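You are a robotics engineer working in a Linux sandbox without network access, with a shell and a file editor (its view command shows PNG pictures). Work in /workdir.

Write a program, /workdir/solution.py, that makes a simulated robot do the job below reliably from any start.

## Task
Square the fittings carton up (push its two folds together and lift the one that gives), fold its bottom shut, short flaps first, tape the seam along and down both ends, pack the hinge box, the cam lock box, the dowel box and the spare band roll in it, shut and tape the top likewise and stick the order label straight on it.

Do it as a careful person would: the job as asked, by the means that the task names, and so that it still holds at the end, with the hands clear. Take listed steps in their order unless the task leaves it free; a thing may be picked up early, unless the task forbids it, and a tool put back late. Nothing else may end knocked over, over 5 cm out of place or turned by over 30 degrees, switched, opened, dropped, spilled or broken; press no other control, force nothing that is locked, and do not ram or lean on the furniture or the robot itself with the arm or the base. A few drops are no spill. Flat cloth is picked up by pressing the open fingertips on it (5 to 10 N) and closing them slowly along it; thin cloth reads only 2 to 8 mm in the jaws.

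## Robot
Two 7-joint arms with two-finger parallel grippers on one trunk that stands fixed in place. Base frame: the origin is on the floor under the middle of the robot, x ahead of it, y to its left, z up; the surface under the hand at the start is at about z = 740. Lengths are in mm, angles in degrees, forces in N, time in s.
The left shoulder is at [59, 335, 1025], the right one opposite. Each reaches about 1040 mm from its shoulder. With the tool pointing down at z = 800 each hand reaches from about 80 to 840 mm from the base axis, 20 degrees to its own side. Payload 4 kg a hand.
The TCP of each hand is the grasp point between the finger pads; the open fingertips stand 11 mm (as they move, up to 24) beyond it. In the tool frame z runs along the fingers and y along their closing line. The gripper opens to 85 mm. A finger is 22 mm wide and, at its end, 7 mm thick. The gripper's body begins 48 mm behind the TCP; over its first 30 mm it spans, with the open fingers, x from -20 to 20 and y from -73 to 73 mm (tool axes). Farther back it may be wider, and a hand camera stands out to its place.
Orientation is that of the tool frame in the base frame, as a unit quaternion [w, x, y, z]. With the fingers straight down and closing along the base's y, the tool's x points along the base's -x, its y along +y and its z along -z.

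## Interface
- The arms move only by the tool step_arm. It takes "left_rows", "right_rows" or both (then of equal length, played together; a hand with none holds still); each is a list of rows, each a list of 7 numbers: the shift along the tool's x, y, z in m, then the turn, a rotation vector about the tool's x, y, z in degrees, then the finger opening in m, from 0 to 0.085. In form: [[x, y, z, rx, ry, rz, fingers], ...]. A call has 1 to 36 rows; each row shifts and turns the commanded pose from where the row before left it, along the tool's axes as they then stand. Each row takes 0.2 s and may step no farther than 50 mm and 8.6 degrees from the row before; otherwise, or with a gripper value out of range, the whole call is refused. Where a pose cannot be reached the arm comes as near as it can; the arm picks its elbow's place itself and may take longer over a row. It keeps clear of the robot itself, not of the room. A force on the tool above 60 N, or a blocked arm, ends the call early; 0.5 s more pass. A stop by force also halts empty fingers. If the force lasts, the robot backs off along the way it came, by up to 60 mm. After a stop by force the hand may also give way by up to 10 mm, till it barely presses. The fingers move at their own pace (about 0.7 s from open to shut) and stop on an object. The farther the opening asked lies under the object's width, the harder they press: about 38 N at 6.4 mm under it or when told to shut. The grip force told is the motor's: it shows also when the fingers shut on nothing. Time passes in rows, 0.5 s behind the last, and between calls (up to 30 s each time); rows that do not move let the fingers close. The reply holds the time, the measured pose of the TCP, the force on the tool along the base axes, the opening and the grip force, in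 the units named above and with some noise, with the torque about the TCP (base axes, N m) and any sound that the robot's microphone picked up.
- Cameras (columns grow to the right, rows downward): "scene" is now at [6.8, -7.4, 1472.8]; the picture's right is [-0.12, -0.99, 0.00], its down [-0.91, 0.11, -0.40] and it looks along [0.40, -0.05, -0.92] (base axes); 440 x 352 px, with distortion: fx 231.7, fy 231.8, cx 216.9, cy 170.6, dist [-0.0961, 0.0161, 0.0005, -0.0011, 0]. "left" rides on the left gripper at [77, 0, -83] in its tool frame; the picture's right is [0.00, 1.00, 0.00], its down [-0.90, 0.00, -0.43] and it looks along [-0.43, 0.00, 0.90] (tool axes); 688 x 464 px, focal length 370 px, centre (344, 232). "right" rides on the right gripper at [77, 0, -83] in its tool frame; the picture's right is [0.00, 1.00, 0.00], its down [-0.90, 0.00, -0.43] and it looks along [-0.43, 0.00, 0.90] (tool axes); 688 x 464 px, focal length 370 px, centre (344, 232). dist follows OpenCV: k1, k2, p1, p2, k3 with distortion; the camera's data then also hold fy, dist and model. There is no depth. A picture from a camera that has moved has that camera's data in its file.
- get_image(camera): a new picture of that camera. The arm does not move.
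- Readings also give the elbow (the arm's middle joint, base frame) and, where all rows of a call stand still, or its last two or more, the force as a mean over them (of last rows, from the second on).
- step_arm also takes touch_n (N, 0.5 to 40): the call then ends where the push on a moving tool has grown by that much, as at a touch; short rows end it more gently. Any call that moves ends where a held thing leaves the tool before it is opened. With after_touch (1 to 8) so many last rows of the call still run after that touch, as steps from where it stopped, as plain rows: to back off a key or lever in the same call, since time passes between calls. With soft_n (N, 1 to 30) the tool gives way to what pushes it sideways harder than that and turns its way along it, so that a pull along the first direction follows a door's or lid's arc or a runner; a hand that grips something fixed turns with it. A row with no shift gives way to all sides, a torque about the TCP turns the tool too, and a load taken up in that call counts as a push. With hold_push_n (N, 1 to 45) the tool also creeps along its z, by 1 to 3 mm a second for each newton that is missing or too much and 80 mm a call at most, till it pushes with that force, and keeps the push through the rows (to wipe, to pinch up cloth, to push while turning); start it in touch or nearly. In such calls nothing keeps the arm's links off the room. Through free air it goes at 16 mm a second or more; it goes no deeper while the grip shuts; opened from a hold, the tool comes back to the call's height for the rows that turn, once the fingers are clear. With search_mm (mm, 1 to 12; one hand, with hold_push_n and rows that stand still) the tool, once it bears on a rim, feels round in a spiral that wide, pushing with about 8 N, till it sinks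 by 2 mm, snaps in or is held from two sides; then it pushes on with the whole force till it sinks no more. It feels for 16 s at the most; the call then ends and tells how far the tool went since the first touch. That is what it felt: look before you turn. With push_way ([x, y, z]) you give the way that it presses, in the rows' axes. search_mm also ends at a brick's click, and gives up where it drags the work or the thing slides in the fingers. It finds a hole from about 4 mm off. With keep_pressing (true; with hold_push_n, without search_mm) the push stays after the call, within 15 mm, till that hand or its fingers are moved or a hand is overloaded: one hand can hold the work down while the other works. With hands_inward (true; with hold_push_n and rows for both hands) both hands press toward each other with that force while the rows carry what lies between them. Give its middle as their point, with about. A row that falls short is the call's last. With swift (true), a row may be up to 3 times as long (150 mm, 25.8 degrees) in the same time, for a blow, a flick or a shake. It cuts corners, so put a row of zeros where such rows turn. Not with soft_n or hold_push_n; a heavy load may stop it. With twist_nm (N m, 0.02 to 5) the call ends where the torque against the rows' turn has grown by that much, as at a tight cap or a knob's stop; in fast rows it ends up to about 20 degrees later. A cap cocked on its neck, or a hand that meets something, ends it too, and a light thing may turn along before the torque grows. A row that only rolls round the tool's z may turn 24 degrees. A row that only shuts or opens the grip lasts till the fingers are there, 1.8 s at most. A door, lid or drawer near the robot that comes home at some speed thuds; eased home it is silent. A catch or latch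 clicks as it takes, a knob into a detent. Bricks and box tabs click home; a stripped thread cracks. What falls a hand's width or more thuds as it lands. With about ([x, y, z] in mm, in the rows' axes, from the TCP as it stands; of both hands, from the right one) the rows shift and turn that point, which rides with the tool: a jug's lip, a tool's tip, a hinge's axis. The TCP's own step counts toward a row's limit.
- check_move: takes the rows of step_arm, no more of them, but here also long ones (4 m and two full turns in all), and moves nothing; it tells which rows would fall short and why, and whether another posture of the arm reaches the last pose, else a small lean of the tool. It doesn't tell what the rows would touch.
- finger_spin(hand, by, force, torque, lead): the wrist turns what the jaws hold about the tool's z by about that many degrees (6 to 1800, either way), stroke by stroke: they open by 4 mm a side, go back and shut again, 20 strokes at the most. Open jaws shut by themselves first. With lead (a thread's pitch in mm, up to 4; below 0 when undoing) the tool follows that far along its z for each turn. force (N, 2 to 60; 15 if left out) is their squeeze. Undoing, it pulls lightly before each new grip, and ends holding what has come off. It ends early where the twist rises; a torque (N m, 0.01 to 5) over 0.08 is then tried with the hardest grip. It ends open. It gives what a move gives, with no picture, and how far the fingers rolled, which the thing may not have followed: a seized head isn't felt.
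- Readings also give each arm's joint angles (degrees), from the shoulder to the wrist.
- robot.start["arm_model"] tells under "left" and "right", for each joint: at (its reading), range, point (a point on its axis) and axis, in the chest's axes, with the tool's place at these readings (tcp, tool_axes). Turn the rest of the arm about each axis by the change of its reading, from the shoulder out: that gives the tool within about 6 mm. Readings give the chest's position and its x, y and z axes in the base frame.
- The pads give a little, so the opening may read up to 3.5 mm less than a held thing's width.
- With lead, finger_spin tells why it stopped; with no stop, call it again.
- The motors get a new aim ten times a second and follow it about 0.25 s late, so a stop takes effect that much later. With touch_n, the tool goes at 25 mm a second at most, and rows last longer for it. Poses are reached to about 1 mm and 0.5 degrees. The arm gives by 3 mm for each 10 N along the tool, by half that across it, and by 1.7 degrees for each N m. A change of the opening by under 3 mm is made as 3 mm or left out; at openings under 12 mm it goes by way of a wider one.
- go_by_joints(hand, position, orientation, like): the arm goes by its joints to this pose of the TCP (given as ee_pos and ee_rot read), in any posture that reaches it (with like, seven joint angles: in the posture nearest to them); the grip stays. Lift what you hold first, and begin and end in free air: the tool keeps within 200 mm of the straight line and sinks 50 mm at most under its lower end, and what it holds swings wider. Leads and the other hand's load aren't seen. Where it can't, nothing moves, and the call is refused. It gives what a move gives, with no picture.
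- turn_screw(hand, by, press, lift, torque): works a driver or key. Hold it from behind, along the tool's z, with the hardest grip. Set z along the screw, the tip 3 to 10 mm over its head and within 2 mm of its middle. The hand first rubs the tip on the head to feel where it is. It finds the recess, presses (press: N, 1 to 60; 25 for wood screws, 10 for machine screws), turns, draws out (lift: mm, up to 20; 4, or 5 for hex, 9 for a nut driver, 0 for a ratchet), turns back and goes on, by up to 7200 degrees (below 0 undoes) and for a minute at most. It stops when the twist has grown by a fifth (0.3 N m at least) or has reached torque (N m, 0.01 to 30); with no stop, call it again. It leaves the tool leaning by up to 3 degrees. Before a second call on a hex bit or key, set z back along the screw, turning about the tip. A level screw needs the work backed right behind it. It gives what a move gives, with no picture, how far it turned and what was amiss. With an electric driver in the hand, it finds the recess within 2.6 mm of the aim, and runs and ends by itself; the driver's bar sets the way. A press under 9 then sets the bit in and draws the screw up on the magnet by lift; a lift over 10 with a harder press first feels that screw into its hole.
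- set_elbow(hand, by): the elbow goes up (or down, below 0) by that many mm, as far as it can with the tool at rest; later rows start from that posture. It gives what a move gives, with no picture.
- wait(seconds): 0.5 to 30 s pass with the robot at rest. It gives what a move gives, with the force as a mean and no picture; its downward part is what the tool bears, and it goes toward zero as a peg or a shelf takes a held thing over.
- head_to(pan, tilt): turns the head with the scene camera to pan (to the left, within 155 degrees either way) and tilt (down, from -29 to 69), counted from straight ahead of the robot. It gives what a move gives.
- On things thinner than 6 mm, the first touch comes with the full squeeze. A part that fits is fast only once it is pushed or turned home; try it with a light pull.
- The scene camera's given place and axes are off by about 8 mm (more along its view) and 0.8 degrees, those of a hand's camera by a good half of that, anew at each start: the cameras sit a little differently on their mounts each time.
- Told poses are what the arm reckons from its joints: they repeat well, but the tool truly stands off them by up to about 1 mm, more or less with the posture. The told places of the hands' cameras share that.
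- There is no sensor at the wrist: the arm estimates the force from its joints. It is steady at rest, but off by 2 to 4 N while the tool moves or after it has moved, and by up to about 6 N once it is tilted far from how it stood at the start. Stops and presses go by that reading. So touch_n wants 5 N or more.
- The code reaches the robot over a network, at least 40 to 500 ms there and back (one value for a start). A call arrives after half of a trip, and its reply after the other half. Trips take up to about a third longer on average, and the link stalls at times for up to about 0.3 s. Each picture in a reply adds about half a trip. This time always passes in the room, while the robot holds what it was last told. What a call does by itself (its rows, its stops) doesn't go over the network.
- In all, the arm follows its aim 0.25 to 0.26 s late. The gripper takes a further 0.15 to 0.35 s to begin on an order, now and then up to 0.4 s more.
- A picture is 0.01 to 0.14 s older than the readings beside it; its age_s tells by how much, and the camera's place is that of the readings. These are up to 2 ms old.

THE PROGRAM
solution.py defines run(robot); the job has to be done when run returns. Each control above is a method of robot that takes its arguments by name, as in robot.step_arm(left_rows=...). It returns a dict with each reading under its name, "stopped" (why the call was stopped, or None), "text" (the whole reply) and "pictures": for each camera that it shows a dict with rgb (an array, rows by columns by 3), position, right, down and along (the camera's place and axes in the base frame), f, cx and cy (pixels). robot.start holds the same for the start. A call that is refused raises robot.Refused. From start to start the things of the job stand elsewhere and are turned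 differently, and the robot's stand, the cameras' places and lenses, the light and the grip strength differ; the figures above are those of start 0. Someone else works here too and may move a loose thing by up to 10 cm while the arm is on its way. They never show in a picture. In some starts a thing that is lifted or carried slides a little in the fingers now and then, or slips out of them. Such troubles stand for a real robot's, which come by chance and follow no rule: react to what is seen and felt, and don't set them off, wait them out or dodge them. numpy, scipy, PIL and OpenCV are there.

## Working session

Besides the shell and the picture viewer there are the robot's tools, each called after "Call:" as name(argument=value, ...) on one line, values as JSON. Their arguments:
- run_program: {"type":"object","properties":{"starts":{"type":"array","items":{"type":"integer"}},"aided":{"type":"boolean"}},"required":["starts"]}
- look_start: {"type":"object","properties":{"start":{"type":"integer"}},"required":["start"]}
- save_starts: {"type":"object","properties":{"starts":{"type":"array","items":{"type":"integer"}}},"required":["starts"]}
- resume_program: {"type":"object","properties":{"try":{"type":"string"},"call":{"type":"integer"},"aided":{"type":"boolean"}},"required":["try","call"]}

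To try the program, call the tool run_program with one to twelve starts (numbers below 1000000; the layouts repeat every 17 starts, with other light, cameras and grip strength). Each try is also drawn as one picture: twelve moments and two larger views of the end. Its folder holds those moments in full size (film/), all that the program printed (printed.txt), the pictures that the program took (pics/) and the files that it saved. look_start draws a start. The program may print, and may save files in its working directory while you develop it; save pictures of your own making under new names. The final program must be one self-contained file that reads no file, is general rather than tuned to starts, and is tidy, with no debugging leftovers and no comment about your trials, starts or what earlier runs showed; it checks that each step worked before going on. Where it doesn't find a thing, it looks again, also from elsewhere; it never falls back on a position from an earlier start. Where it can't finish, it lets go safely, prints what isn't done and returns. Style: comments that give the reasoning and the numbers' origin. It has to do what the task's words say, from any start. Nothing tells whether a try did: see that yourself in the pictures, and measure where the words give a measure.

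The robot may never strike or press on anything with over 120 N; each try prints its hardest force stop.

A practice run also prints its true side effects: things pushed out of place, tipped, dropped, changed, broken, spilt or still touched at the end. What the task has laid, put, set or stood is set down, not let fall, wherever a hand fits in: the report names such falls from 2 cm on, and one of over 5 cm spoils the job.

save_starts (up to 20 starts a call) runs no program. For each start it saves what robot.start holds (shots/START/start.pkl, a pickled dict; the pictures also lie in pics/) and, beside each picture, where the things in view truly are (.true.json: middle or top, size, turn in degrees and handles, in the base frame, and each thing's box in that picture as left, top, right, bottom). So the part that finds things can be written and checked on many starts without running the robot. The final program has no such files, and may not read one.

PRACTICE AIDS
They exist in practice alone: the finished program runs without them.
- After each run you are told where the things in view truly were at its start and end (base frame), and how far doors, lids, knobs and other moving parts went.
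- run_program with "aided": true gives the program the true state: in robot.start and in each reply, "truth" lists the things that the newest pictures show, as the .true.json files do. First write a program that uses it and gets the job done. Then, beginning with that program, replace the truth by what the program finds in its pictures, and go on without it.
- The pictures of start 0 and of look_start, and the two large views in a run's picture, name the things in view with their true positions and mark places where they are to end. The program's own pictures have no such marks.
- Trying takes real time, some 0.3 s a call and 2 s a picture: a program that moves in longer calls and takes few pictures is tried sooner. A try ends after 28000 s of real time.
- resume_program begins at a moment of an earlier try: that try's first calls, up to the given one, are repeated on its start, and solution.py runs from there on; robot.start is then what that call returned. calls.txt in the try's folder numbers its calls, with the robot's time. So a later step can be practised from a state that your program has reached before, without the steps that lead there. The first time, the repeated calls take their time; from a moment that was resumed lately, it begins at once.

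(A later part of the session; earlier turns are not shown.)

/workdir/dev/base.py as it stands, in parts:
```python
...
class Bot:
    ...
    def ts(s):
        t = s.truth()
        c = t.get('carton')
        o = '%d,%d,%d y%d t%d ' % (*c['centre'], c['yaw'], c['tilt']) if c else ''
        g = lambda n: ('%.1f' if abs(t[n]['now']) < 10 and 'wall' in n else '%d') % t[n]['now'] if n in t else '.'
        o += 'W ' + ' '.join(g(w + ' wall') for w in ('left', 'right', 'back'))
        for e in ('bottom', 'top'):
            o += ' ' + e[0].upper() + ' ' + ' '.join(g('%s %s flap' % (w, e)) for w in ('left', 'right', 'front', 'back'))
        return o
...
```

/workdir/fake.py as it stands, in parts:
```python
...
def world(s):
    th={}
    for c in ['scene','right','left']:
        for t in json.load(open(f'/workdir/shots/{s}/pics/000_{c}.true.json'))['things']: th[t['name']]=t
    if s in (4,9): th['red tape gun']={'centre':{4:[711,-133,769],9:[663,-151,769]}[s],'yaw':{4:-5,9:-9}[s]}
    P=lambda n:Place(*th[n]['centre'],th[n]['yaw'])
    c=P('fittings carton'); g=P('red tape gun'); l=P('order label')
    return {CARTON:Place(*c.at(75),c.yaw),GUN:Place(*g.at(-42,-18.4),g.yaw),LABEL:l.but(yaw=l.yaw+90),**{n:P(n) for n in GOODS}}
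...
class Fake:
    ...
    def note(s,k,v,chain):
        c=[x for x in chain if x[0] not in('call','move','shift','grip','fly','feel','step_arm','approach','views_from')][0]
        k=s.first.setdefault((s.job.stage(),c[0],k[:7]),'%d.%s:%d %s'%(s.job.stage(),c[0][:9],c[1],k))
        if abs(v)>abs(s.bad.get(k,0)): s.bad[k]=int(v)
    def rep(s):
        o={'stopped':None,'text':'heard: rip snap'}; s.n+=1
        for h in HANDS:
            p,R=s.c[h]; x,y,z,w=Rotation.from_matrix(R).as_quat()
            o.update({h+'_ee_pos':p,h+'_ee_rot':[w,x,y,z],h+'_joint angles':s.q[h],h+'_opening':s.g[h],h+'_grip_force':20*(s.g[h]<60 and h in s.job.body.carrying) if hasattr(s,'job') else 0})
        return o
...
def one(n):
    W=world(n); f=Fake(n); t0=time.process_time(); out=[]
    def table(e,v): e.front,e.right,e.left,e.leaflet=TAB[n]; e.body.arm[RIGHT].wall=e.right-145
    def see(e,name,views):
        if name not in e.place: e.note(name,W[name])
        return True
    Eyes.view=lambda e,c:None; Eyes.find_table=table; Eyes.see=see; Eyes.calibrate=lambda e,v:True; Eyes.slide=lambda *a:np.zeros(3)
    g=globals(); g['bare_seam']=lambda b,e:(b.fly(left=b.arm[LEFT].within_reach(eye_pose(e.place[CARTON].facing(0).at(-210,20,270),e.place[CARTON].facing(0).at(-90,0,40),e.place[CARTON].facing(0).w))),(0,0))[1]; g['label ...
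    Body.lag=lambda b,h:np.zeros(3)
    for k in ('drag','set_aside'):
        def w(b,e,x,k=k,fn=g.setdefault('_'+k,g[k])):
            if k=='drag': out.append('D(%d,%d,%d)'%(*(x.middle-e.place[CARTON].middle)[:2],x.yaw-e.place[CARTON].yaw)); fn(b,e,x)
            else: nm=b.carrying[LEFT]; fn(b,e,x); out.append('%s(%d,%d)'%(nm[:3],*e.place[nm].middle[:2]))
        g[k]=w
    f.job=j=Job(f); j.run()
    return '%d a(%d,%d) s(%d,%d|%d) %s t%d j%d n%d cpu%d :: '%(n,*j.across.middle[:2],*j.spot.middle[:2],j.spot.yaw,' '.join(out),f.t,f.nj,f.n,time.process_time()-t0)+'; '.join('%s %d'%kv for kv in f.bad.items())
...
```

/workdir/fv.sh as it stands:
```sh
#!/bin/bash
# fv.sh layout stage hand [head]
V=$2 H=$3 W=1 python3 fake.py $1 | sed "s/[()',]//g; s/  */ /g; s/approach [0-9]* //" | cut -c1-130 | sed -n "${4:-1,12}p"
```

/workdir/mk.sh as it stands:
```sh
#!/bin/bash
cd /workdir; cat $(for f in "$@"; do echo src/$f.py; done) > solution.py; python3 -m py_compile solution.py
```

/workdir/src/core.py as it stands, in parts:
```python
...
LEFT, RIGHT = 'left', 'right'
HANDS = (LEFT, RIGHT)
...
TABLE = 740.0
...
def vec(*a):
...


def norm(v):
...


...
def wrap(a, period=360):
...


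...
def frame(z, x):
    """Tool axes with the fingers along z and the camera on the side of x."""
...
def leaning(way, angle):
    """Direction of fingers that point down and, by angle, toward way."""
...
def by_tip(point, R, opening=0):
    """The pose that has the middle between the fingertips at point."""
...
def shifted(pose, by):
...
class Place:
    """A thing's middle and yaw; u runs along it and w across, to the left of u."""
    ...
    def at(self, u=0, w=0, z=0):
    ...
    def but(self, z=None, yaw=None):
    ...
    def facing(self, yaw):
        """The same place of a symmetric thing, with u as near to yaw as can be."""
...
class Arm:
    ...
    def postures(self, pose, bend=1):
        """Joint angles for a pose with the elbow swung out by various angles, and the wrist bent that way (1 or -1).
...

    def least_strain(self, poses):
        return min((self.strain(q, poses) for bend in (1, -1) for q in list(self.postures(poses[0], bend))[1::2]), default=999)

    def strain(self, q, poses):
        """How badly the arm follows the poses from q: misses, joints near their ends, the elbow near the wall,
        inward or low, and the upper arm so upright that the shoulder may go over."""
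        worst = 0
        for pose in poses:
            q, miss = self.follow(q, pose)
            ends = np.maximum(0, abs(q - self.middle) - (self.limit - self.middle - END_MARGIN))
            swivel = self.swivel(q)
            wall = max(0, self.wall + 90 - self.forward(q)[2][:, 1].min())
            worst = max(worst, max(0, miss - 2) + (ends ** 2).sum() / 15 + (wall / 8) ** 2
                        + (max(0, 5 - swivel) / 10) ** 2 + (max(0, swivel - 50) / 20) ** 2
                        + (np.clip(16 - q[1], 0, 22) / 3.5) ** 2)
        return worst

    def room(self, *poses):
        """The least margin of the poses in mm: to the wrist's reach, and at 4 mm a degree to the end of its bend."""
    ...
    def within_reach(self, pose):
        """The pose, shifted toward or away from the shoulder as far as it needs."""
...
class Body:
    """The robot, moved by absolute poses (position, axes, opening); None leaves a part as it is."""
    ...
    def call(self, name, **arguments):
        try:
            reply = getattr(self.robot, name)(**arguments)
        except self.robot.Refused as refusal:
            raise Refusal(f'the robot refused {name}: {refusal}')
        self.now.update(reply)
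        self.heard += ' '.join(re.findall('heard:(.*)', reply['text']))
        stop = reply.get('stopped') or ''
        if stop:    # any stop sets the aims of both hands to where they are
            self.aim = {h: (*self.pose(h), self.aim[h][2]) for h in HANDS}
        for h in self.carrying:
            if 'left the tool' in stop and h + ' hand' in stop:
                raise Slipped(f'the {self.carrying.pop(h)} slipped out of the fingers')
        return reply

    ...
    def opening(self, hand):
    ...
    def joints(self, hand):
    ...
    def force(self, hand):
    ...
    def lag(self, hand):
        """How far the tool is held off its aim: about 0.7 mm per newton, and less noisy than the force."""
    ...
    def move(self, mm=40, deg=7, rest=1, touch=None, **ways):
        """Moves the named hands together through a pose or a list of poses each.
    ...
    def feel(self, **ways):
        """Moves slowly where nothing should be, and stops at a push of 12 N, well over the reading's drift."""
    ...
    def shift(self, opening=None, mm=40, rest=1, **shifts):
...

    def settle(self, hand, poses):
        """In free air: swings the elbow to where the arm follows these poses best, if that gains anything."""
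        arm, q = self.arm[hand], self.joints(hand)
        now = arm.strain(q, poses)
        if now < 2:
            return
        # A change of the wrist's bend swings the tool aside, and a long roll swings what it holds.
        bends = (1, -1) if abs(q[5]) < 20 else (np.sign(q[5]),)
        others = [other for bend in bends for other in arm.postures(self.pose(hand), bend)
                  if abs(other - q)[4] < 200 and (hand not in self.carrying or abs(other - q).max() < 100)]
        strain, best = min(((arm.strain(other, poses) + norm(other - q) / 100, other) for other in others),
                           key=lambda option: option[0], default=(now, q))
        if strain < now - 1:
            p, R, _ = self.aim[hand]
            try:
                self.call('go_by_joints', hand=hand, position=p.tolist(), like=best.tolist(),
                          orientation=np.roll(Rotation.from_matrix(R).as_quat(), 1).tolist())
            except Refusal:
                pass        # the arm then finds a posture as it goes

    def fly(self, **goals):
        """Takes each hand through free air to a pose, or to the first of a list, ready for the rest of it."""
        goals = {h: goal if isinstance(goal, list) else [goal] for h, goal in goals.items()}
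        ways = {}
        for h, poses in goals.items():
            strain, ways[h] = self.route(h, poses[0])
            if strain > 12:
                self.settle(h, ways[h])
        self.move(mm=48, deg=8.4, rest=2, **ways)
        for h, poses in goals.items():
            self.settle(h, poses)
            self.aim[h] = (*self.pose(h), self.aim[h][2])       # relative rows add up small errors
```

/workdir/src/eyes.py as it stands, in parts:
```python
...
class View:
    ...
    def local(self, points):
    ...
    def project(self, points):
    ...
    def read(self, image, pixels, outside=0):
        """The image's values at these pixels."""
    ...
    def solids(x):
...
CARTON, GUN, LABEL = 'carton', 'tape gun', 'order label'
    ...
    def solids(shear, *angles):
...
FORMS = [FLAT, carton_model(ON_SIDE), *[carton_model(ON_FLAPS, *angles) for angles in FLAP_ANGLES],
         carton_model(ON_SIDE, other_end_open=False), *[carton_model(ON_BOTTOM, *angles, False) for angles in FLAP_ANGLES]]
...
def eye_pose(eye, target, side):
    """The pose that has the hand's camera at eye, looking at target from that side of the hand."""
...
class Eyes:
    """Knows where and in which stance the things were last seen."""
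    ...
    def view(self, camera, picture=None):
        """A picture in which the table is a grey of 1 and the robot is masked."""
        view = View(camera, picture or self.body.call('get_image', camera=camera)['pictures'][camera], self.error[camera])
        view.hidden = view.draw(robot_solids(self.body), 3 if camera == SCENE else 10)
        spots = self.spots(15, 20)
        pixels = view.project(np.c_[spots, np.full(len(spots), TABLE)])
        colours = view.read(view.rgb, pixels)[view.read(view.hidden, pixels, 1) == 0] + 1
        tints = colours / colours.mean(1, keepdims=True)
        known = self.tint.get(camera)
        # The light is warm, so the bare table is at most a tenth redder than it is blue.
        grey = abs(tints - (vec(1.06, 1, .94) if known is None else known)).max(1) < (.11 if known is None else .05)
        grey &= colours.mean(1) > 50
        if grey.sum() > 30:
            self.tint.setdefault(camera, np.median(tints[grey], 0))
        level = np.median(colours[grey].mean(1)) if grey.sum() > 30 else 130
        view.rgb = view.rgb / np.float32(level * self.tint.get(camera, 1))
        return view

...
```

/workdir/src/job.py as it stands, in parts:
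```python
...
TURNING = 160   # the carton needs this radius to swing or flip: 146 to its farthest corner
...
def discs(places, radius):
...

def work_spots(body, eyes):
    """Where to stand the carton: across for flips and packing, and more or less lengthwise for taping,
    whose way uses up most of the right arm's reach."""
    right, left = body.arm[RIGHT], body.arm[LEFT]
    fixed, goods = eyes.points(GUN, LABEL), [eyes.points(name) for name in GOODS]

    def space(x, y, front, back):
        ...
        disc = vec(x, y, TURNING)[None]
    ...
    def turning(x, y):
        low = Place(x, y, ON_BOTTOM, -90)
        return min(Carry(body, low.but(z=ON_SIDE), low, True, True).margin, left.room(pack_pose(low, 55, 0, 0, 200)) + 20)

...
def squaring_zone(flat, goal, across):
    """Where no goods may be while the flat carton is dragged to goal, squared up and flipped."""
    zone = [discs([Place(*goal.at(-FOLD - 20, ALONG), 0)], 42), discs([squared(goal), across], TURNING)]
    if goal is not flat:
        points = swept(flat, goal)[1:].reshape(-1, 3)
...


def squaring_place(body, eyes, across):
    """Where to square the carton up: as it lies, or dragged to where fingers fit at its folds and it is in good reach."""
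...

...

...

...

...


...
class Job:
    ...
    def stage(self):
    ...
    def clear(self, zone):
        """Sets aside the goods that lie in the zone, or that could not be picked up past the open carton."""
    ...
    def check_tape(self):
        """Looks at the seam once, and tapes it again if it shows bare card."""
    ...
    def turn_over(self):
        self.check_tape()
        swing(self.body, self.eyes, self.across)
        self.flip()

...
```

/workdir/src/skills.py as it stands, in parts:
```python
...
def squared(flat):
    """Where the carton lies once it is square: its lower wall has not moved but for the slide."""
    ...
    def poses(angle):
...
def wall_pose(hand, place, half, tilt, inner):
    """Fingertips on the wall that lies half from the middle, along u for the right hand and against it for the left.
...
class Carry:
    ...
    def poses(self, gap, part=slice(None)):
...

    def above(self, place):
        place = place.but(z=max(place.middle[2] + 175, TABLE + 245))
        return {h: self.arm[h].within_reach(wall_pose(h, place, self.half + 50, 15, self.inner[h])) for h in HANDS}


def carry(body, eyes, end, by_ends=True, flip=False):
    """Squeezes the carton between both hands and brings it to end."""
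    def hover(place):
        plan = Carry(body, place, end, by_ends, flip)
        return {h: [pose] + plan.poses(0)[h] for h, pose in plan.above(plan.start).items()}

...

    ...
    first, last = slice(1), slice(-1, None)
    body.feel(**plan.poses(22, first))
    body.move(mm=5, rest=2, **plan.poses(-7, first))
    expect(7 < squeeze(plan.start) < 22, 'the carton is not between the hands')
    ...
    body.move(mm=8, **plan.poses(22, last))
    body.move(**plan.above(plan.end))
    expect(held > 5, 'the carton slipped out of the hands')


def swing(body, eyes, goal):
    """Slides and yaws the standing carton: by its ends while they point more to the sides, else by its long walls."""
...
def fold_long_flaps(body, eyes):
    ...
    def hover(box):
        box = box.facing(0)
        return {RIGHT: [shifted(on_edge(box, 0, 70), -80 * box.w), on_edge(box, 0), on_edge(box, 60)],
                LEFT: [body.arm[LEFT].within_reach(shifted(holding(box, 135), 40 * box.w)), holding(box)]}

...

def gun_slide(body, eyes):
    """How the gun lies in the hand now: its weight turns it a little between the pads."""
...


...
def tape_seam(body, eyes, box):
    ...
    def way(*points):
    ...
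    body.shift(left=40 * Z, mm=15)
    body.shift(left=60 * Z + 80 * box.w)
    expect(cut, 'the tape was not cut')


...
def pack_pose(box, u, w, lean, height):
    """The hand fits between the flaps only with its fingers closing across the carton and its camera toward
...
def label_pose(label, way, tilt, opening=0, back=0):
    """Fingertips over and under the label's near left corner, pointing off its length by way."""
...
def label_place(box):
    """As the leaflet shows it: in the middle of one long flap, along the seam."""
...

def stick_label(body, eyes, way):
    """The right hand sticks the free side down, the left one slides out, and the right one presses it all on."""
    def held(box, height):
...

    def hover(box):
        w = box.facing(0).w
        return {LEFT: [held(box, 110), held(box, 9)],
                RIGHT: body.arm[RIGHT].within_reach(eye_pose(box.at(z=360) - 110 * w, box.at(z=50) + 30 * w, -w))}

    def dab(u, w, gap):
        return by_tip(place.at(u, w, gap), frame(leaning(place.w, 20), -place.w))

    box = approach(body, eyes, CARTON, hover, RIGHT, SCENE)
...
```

```bash
cd /workdir; python3 - <<'E'
import re
p='src/core.py'; s=open(p).read()
a=s.index("    def least_strain"); b=s.index("    def strain")
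s=s[:a]+s[b:]
s=s.replace('''        inward or low, and the upper arm so upright that the shoulder may go over."""''','''        inward or low, the upper arm so upright that the shoulder may go over, and the forearm turned over."""''')
s=s.replace('''                        + (np.clip(16 - q[1], 0, 22) / 3.5) ** 2)''','''                        + (np.clip(16 - q[1], 0, 22) / 3.5) ** 2 + (max(0, abs(q[4]) - 105) / 12) ** 2)''')
a=s.index("    def settle"); b=s.index("    def fly")
s=s[:a]+'''    def settle(self, hand, poses):
        """In free air: takes the posture from which the arm follows these poses best, if that gains anything."""
        arm, q, here = self.arm[hand], self.joints(hand), self.aim[hand]
        now = arm.strain(q, poses)
        if now < 2:
            return
        options = [(arm.strain(other, poses) + norm(other - q) / 100, other, here)
                   for bend in (1, -1) for other in arm.postures(here, bend) if abs(other - q).max() < 100]
        if hand not in self.carrying and min([now] + [option[0] for option in options]) > 8:
            # Turning the wrist over swings the tool wide, so that is done high over the table.
            high = arm.within_reach(shifted(here, max(0, 1150 - here[0][2]) * Z))
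            options += [(arm.strain(other, [here] + poses) + 5, other, high)
                        for bend in (1, -1) for other in arm.postures(high, bend)]
        strain, best, pose = min(options, key=lambda option: option[0], default=(now, q, here))
        if strain < now - 1:
            if pose is not here:
                self.move(**{hand: pose})
            try:
                self.call('go_by_joints', hand=hand, position=pose[0].tolist(), like=best.tolist(),
                          orientation=np.roll(Rotation.from_matrix(pose[1]).as_quat(), 1).tolist())
            except Refusal:
                pass        # the arm then finds a posture as it goes
            if pose is not here:
                self.move(rest=2, **{hand: here})

'''+s[b:]
open(p,'w').write(s)

p='src/skills.py'; s=open(p).read()
s=s.replace('''    def above(self, place):
        place = place.but(z=max(place.middle[2] + 175, TABLE + 245))
        return {h: self.arm[h].within_reach(wall_pose(h, place, self.half + 50, 15, self.inner[h])) for h in HANDS}
''','''    def above(self, place):
        place = place.but(z=max(place.middle[2] + 175, TABLE + 245))
        return {h: self.arm[h].within_reach(wall_pose(h, place, self.half + 50, 15, self.inner[h])) for h in HANDS}

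    def beside(self, index):
        """Half way between that and the wall, well out from the flaps."""
        place, turn = self.way[index]
        return {h: self.arm[h].within_reach(wall_pose(h, place.but(z=place.middle[2] + 70), self.half + 45,
                                                      self.tilt[h] - turn, self.inner[h])) for h in HANDS}
''')
s=s.replace('''    body.feel(**plan.poses(22, first))
''','''    body.feel(**{h: [pose] + plan.poses(22, first)[h] for h, pose in plan.beside(0).items()})
''')
s=s.replace('''    body.move(**plan.above(plan.end))
''','''    body.move(**{h: [plan.beside(-1)[h], pose] for h, pose in plan.above(plan.end).items()})
''')
s=s.replace('''    body.shift(left=60 * Z + 80 * box.w)
''','''    body.move(left=body.arm[LEFT].within_reach(shifted(aside, 110 * Z + 50 * box.w)))
''')
s=s.replace('''        return by_tip(place.at(u, w, gap), frame(leaning(place.w, 20), -place.w))
''','''        return by_tip(place.at(u, w, gap), frame(leaning(place.w, 20), place.u))
''')
s=s.replace('''def stick_label(body, eyes, way):''','''def label_spot(body, box, way):
    """The carton's place, yawed as little as lets the left hand lie level beside it."""
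    def merit(goal):
        pose = label_pose(label_place(goal), way, 10)
        return min(body.arm[LEFT].room(pose, shifted(pose, 110 * Z - 100 * pose[1][:, 2])), 25) - abs(goal.yaw - box.yaw) / 2
    return max([box] + [box.but(yaw=yaw) for yaw in (-25, -35, -45, -55)], key=merit)


def stick_label(body, eyes, way):''')
open(p,'w').write(s)

p='src/job.py'; s=open(p).read()
s=s.replace('''            self.check_tape()
            self.label_way''','''            self.check_tape()
            swing(body, eyes, label_spot(body, eyes.place[CARTON].facing(0), -70))
            self.label_way''')
s=s.replace('''discs([squared(goal), across], TURNING)]
''','''discs([squared(goal), across], TURNING),
            discs([Place(*place.at(-165, -40), 0) for place in (squared(goal), across)], 60)]     # the left hand in flips
''')
s=s.replace('''left.room(pack_pose(low, 55, 0, 0, 200)) + 20)''','''
                   left.room(pack_pose(low, 55, 0, 0, 200), pack_pose(low, 55, -25, -17, 68)) + 20)''').replace("margin, \n","margin,\n")
open(p,'w').write(s)
E
W=600 python3 fake.py
```

```text
0 a(514,-20) s(466,-80|20) hin(622,356) t1073 j29 n346 cpu8 :: 8.settle:387 r miss q6 10
1 a(618,180) s(594,180|-15) dow(446,468) cam(446,588) D(0,89,-57) t1048 j20 n337 cpu7 :: 8.settle:387 r miss q7 11
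2 a(634,140) s(610,160|-15) spa(498,416) hin(718,576) t1027 j19 n328 cpu7 :: 3.carry:203 l carto#2 2; 10.settle:387 hands 4
3 a(603,40) s(507,-20|15) hin(695,348) D(75,15,15) t1051 j28 n337 cpu7 :: 10.settle:387 l miss q7 11; 10.settle:387 r miss q67 49
4 a(630,120) s(630,120|-15) dow(682,424) t985 j17 n308 cpu6 :: 3.carry:203 l carto#2 2
5 a(603,100) s(567,100|-25) cam(707,456) t1023 j26 n324 cpu7 :: 
6 a(627,140) s(567,160|-25) dow(699,408) cam(599,508) D(-15,45,-5) t1057 j24 n338 cpu7 :: 
7 a(613,140) s(613,160|-15) dow(589,544) t1003 j20 n316 cpu7 :: 10.settle:387 hands 4
8 a(630,100) s(606,80|-25) dow(446,356) hin(706,376) cam(566,396) D(60,15,-8) t1088 j19 n347 cpu7 :: 
9 a(634,140) s(610,160|-15)  t965 j19 n302 cpu7 :: 3.carry:203 l carto#2 1
10 a(601,40) s(565,140|-25)  t993 j19 n313 cpu7 :: 
11 a(637,100) s(613,140|-20) dow(489,364) t984 j17 n310 cpu6 :: 3.carry:203 l carto#2 2
12 a(578,0) s(506,-60|15)  t1001 j16 n313 cpu7 :: 10.settle:387 l miss q7 9
13 a(622,120) s(622,120|-20) hin(618,428) t989 j16 n311 cpu7 :: 3.carry:203 l carto#2 2; 10.settle:387 hands 5
14 a(641,100) s(617,100|-10) cam(433,368) dow(613,408) D(60,90,-6) t1025 j16 n328 cpu7 :: 3.carry:203 l carto#2 2; 10.take_labe:600 l tape #5 -1
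15 a(594,20) s(654,20|-15) dow(694,352) t1017 j21 n321 cpu7 :: 3.carry:201 l carto#2 -2
16 a(605,80) s(569,100|-25) hin(685,348) t1045 j30 n331 cpu7 :: 0.set_aside:514 l hinge#1 1
```

```bash
cd /workdir; ./fv.sh 3 10 right 1,40; ./fv.sh 7 10 "left right" 1,60 | grep -n -B3 -A3 settle | head -50
```

```text
[fly 404 lay_gun 359 tape 184] [ 532 -298 1077] [-28 32 -59 71 27 90 -11] room 95 sw 35
[lay_gun 360 tape 184] [ 532 -298 886] [-27 42 -52 93 37 62 -20] room 210 sw 35
[lay_gun 362 tape 184] [ 532 -298 816] [-24 48 -47 97 43 53 -25] room 212 sw 34
[lay_gun 363 tape 184] [ 532 -298 776] [-23 51 -44 99 46 49 -27] room 205 sw 34
[grip 354 lay_gun 365 tape 184] [ 532 -298 776] [-23 51 -44 99 46 49 -27] room 205 sw 34
[lay_gun 366 tape 184] [ 532 -298 1016] [-29 34 -58 80 29 80 -13] room 132 sw 35
[fly 404 carry 201] [ 544 -163 989] [-45 73 -95 89 34 62 74] room 206 sw 84
[feel 347 carry 203 swing 221] [ 539 -137 816] [-26 70 -52 77 3 63 92] room 158 sw 49
[feel 347 carry 203 swing 221] [ 538 -135 812] [-26 71 -52 77 3 62 92] room 159 sw 49
[carry 204 swing 221 label 215] [ 531 -107 812] [-24 70 -52 79 3 59 91] room 166 sw 49
[carry 206 swing 221 label 215] [ 469 -102 812] [-37 63 -56 125 -10 -2 77] room 73 sw 49
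[carry 208 swing 221 label 215] [ 456 -129 812] [-41 63 -57 127 -8 -1 79] room 61 sw 49
[carry 209 swing 221 label 215] [ 443 -153 989] [-64 31 -84 135 -12 1 76] room 17 sw 38
[fly 404 take_label 597] [ 418 -468 1109] [-136 5 -106 101 -10 63 33] room 171 sw 6
[fly 404 stick_label 635] [ 492 -51 1064] [ 3 57 -99 62 63 112 171] room 87 sw 82
[settle 387 fly 406 approach 32] [ 492 -51 1150] [ 9 50 -94 44 62 117 175] room 30 sw 80
[settle 394 fly 406 approach 32] [ 492 -51 1064] [ 21 31 -22 63 12 88 -156] room 87 sw 14
[fly 404 stick_label 644 label 217] [527 -10 970] [ 0 35 -47 86 21 50 -73] room 196 sw 29
[stick_label 645 label 217] [527 -10 880] [ 1 41 -42 94 26 37 -76] room 229 sw 28
[stick_label 646 label 217] [527 -10 855] [ 3 43 -40 95 28 33 -77] room 224 sw 27
[stick_label 652 label 217] [511 0 874] [ 4 41 -41 96 27 34 -79] room 221 sw 27
[stick_label 652 label 217] [520 18 874] [ 6 42 -40 93 27 36 -80] room 222 sw 27
[stick_label 652 label 217] [500 40 874] [ 10 41 -39 94 28 35 -84] room 227 sw 26
[shift 351 stick_label 653 label 217] [500 40 954] [ 7 36 -44 87 23 47 -80] room 199 sw 27
[let_go 234] [ 494 29 1092] [ 5 29 -49 72 17 68 -76] room 137 sw 28
[fly 404 park 8 let_go 238] [ 500 -386 1080] [-60 10 -59 97 9 57 0] room 194 sw 12
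3
5-[grip 354 lay_gun 365 tape 184] [ 576 -263 776] [-14 53 -38 89 39 51 -37] room 208 sw 30
6-[lay_gun 366 tape 184] [ 576 -263 1016] [-17 37 -47 69 27 83 -27] room 121 sw 32
7-[fly 404 <lambda> 89 check_tape 190] [451 180 966] [ 51 12 10 120 45 42 -155] room 109 sw -2
8:[settle 387 fly 403 approach 32] [ 451 180 1150] [ 50 1 7 95 33 71 -130] room 170 sw 0
9:[settle 394 fly 403 approach 32] [451 180 966] [ -11 44 -88 118 -103 -89 -4] room 109 sw 53
10-[fly 404 take_label 597] [ 487 -327 972] [ 17 83 -92 92 -39 -53 -157] room 217 sw 88
11-[fly 404 take_label 597] [ 526 -415 1109] [-66 15 -63 90 8 60 2] room 186 sw 19
12:[settle 387 fly 406 approach 32] [ 487 -327 1150] [ 18 66 -99 79 -64 -54 -142] room 164 sw 84
13:[settle 394 fly 406 approach 32] [ 487 -327 972] [ 22 59 -57 92 -33 -31 163] room 217 sw 47
14-[take_label 599 label 216] [ 487 -327 902] [ 22 68 -58 93 -23 -37 160] room 222 sw 53
15-[feel 347 take_label 600 label 216] [ 506 -363 824] [ 26 79 -57 83 -15 -36 160] room 176 sw 57
16-[grip 354 take_label 601 label 216] [ 506 -363 824] [ 26 79 -57 83 -15 -36 160] room 176 sw 57
```

```bash
cd /workdir; python3 - <<'E'
p='src/core.py'; s=open(p).read()
s=s.replace('''                self.settle(h, ways[h])
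''','''                self.settle(h, ways[h] + poses[1:])
''')
s=s.replace('''        if hand not in self.carrying and min([now] + [option[0] for option in options]) > 8:
            # Turning the wrist over swings the tool wide, so that is done high over the table.
            high = arm.within_reach(shifted(here, max(0, 1150 - here[0][2]) * Z))
''','''        # Turning the wrist over swings the tool wide, so that is done high over the table and away from the other hand.
        high = arm.within_reach(shifted(here, max(0, 1150 - here[0][2]) * Z))
        alone = max(norm(high[0] - self.aim[h][0]) for h in HANDS if h != hand) > 220
        if alone and hand not in self.carrying and min([now] + [option[0] for option in options]) > 8:
''').replace("max(norm(high[0] - self.aim[h][0]) for h in HANDS if h != hand) > 220","all(norm(high[0] - self.aim[h][0]) > 220 for h in HANDS if h != hand)")
open(p,'w').write(s)
p='src/skills.py'; s=open(p).read()
s=s.replace('''        w = box.facing(0).w
        return {LEFT: [held(box, 110), held(box, 9)],
                RIGHT: body.arm[RIGHT].within_reach(eye_pose(box.at(z=360) - 110 * w, box.at(z=50) + 30 * w, -w))}''','''        box = box.facing(0)
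        return {LEFT: [held(box, 110), held(box, 9)],
                RIGHT: body.arm[RIGHT].within_reach(eye_pose(box.at(30, -110, 360), box.at(0, 30, 50), box.u))}''')
open(p,'w').write(s)
E
cat > src/dbg.py <<'E'


# ---------------------------------------------------------------- debug layer
import sys, time, traceback, pickle
LOG = open('log.txt', 'w')
def log(*a):
    print(*[np.round(x, 1) if isinstance(x, (np.ndarray, float)) else x for x in a], file=LOG, flush=True)
TRUTH = {}
def ts(b):
    t = b.now.get('truth', [])
    if isinstance(t, dict): t = t['things']
    t = {x['name'].replace('fittings carton ', '').replace('fittings ', ''): x for x in t}
    TRUTH.clear(); TRUTH.update(t); c = t.get('carton')
    if not t: return ''
    o = '%d,%d,%d y%d t%d ' % (*c['centre'], c['yaw'], c['tilt']) if c else ''
    g = lambda n: '%d' % t[n]['now'] if n in t else '.'
    o += 'W ' + ' '.join(g(w + ' wall') for w in ('left', 'right', 'back'))
    for e in ('bottom', 'top'):
        o += ' ' + e[0].upper() + ' ' + ' '.join(g('%s %s flap' % (w, e)) for w in ('left', 'right', 'front', 'back'))
    return o
_call = Body.call
NCALL = [0]
F = lambda v: '[' + ' '.join('%.0f' % x for x in v) + ']'
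def _where(depth=2):
    fr = sys._getframe(depth)
    while fr.f_code.co_name in ('move', 'shift', 'grip', 'fly', 'wait', '<lambda>', 'feel', 'approach', 'views_from', 'view', 'look', '<listcomp>', 'press', 'park'): fr = fr.f_back
    return '%s:%d' % (fr.f_code.co_name, fr.f_lineno)
def _dbg_call(self, name, **kw):
    try:
        r = _call(self, name, **kw)
    except Refusal as e:
        log('REFUSED', _where(), str(e)[:300]); raise
    except Slipped as e:
        NCALL[0] += 1; log(NCALL[0], _where(), 'SLIPPED', self.now['stopped']); raise
    NCALL[0] += 1
    t = ts(self)
    if name != 'get_image':
        hs = [h for h in HANDS if h + '_rows' in kw or kw.get('hand') == h]
        log(NCALL[0], _where(), 'J' * (name == 'go_by_joints'), *['%s%s e%s F%s g%.0f/%.0f' % (h[0], F(self.pose(h)[0]), F(self.lag(h)), F(self.force(h)), self.opening(h), self.now[h + '_grip_force']) for h in hs],
            '|', t, *re.findall('heard:(.*)', r['text']), 'STOP ' + r['stopped'][:130] if r['stopped'] else '', '#', 't%d' % self.now['time_s'], *[F(self.joints(h)) for h in hs])
    return r
Body.call = _dbg_call
def _true_place(name):
    t = TRUTH.get({GUN: 'red tape gun'}.get(name, name))
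    if not t: return None
    p = Place(*t['centre'], t['yaw'])
    if name == GUN: return Place(*p.at(-42, -18.4), p.yaw)
    if name == LABEL: return p.but(yaw=p.yaw + 90)
    if name == CARTON: return Place(*TRUTH['inside']['top'], p.yaw) if 'inside' in TRUTH else None
    return p
def _overlay(tag, views, solids):
    ims = []
    for v in views:
        im = np.ascontiguousarray(np.clip(v.rgb * 140, 0, 255).astype(np.uint8)[..., ::-1])
        im[v.hidden > 0] = im[v.hidden > 0] * .8
        for s in solids:
            if v.local(s)[:, 2].min() > 5:
                cv2.polylines(im, [cv2.convexHull(np.int32(v.project(s) * 8))], True, (0, 255, 0), 1, cv2.LINE_AA, 3)
        ims.append(cv2.resize(im, (im.shape[1] * 464 // im.shape[0], 464)))
    cv2.imwrite('o%03d_%s.jpg' % (NCALL[0], tag), np.hstack(ims), [cv2.IMWRITE_JPEG_QUALITY, 80])
_see, _match, SHARES = Eyes.see, Eyes.match, []
def _dbg_match(self, *a):
    r = _match(self, *a); SHARES.append(r[0]); return r
def _dbg_see(self, name, views):
    SHARES.clear(); t0 = time.process_time(); last = self.place.get(name)
    ok = _see(self, name, views)
    p, t = self.place.get(name), _true_place(name)
    log('  see', name[:6], ok, '+'.join(v.name[0] for v in views), 'sh', F(100 * vec(*SHARES))[:40], *(['%s y%.1f' % (F(p.middle), p.yaw), 'form %d' % FORMS.index(self.model[name]) if name == CARTON else '', F(self.values[name]) if self.values[name] is not None and len(self.values[name]) else ''] if p else []),
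        'moved %s %.0f' % (F((p.middle - last.middle)[:2]), wrap(p.yaw - last.yaw, 180)) if last else '',
        'err %s %.1f' % (F((p.middle - t.middle)[:2]), wrap(p.yaw - t.yaw, 180)) if p and t else '', 'cpu %.1f' % (time.process_time() - t0))
    if name == CARTON or not ok or len(views) < 3:
        _overlay(name[:3] + ('' if ok else '_NO'), views, self.solids(name) if p else [])
    return ok
Eyes.see, Eyes.match = _dbg_see, _dbg_match
_fit = fit
def fit(model, place, views, hidden, *a, **k):
    r = _fit(model, place, views, hidden, *a, **k)
    who = sys._getframe(1).f_code.co_name
    if who in ('<listcomp>', 'slide', 'label_skew', 'calibrate'):
        log('  fit', who, F(r[0].middle), r[0].yaw, r[1], r[2] * 100, r[3]); _overlay('fit', views, model.at(r[0], r[1]))
    return r
def _wrap(name):
    f = globals()[name]
    def g(*a, **k):
        r = f(*a, **k)
        log('  ->', name, *[(F(x.middle) + ' y%.0f' % x.yaw) if isinstance(x, Place) else x for x in (r if isinstance(r, tuple) else [r])]); return r
    globals()[name] = g
for _n in ('bare_seam', 'label_skew', 'work_spots', 'squaring_place', 'gun_slide', 'label_spot'): _wrap(_n)
_print = print
def _stage_print(*a, **k):
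    _print(*a, **k)
    if 'file' not in k: _print('!!', *a, file=LOG, flush=True)
print = _stage_print
def run(robot):
    job = Job(robot)
    def logged(name, f):
        def g():
            log('==', job.stage(), name, 'call', NCALL[0]); f()
        return g
    job.steps = [(n, logged(n, f)) for n, f in job.steps]
    try:
        job.run()
    except Exception:
        log(traceback.format_exc()); raise
    finally:
        log('table', job.eyes.front, job.eyes.right, job.eyes.left, job.eyes.leaflet, {k: np.round(v, 1).tolist() for k, v in job.eyes.error.items()})
E
W=600 python3 fake.py; ./mk.sh core eyes skills job dbg
```

```text
0 a(514,-20) s(466,-80|20) hin(622,356) t1072 j29 n346 cpu9 :: 8.settle:388 l miss q1 168; 8.settle:388 r miss q6 10
1 a(618,180) s(594,180|-15) dow(446,468) cam(446,588) D(0,89,-57) t1046 j20 n337 cpu8 :: 8.settle:388 r miss q7 11
2 a(634,140) s(610,160|-15) spa(498,416) hin(718,576) t1013 j16 n321 cpu9 :: 3.carry:203 l carto#2 2
3 a(603,40) s(507,-20|15) hin(695,348) D(75,15,15) t1035 j24 n331 cpu9 :: 10.settle:388 l miss q6 20
4 a(630,120) s(630,120|-15) dow(682,424) t981 j16 n307 cpu9 :: 3.carry:203 l carto#2 2
5 a(603,100) s(567,100|-25) cam(707,456) t1018 j24 n322 cpu9 :: 
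6 a(627,140) s(567,160|-25) dow(699,408) cam(599,508) D(-15,45,-5) t1053 j23 n337 cpu9 :: 
7 a(613,140) s(613,160|-15) dow(589,544) t986 j18 n311 cpu8 :: 
8 a(630,100) s(606,80|-25) dow(446,356) hin(706,376) cam(566,396) D(60,15,-8) t1085 j18 n346 cpu8 :: 
9 a(634,140) s(610,160|-15)  t964 j19 n302 cpu8 :: 3.carry:203 l carto#2 1
10 a(601,40) s(565,140|-25)  t987 j17 n311 cpu8 :: 
11 a(637,100) s(613,140|-20) dow(489,364) t983 j17 n310 cpu8 :: 3.carry:203 l carto#2 2
12 a(578,0) s(506,-60|15)  t1008 j18 n317 cpu8 :: 10.settle:388 l miss q6 16; 10.carry:201 l miss q5 8
13 a(622,120) s(622,120|-20) hin(618,428) t987 j18 n311 cpu8 :: 3.carry:203 l carto#2 2
14 a(641,100) s(617,100|-10) cam(433,368) dow(613,408) D(60,90,-6) t1023 j16 n328 cpu8 :: 3.carry:203 l carto#2 2; 10.take_labe:600 l tape #5 -1
15 a(594,20) s(654,20|-15) dow(694,352) t1016 j21 n321 cpu8 :: 3.carry:201 l carto#2 -2
16 a(605,80) s(569,100|-25) hin(685,348) t1036 j28 n327 cpu9 :: 0.set_aside:514 l hinge#1 1
```

```bash
cd /workdir; python3 - <<'E'
p='src/core.py'; s=open(p).read()
s=s.replace('''        high = arm.within_reach(shifted(here, max(0, 1150 - here[0][2]) * Z))
''','''        raised = [arm.within_reach(shifted(here, f * max(0, 1150 - here[0][2]) * Z)) for f in (1, .5)]
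        high = next((pose for pose in raised if arm.strain(q, [pose]) < arm.strain(q, [here]) + 15), here)
''')
open(p,'w').write(s)
E
W=600 python3 fake.py 0 1 3 12; ./mk.sh core eyes skills job dbg
```

```text
0 a(514,-20) s(466,-80|20) hin(622,356) t1064 j29 n342 cpu11 :: 
1 a(618,180) s(594,180|-15) dow(446,468) cam(446,588) D(0,89,-57) t1046 j20 n337 cpu10 :: 
3 a(603,40) s(507,-20|15) hin(695,348) D(75,15,15) t1029 j23 n328 cpu9 :: 
12 a(578,0) s(506,-60|15)  t998 j17 n312 cpu9 :: 
```

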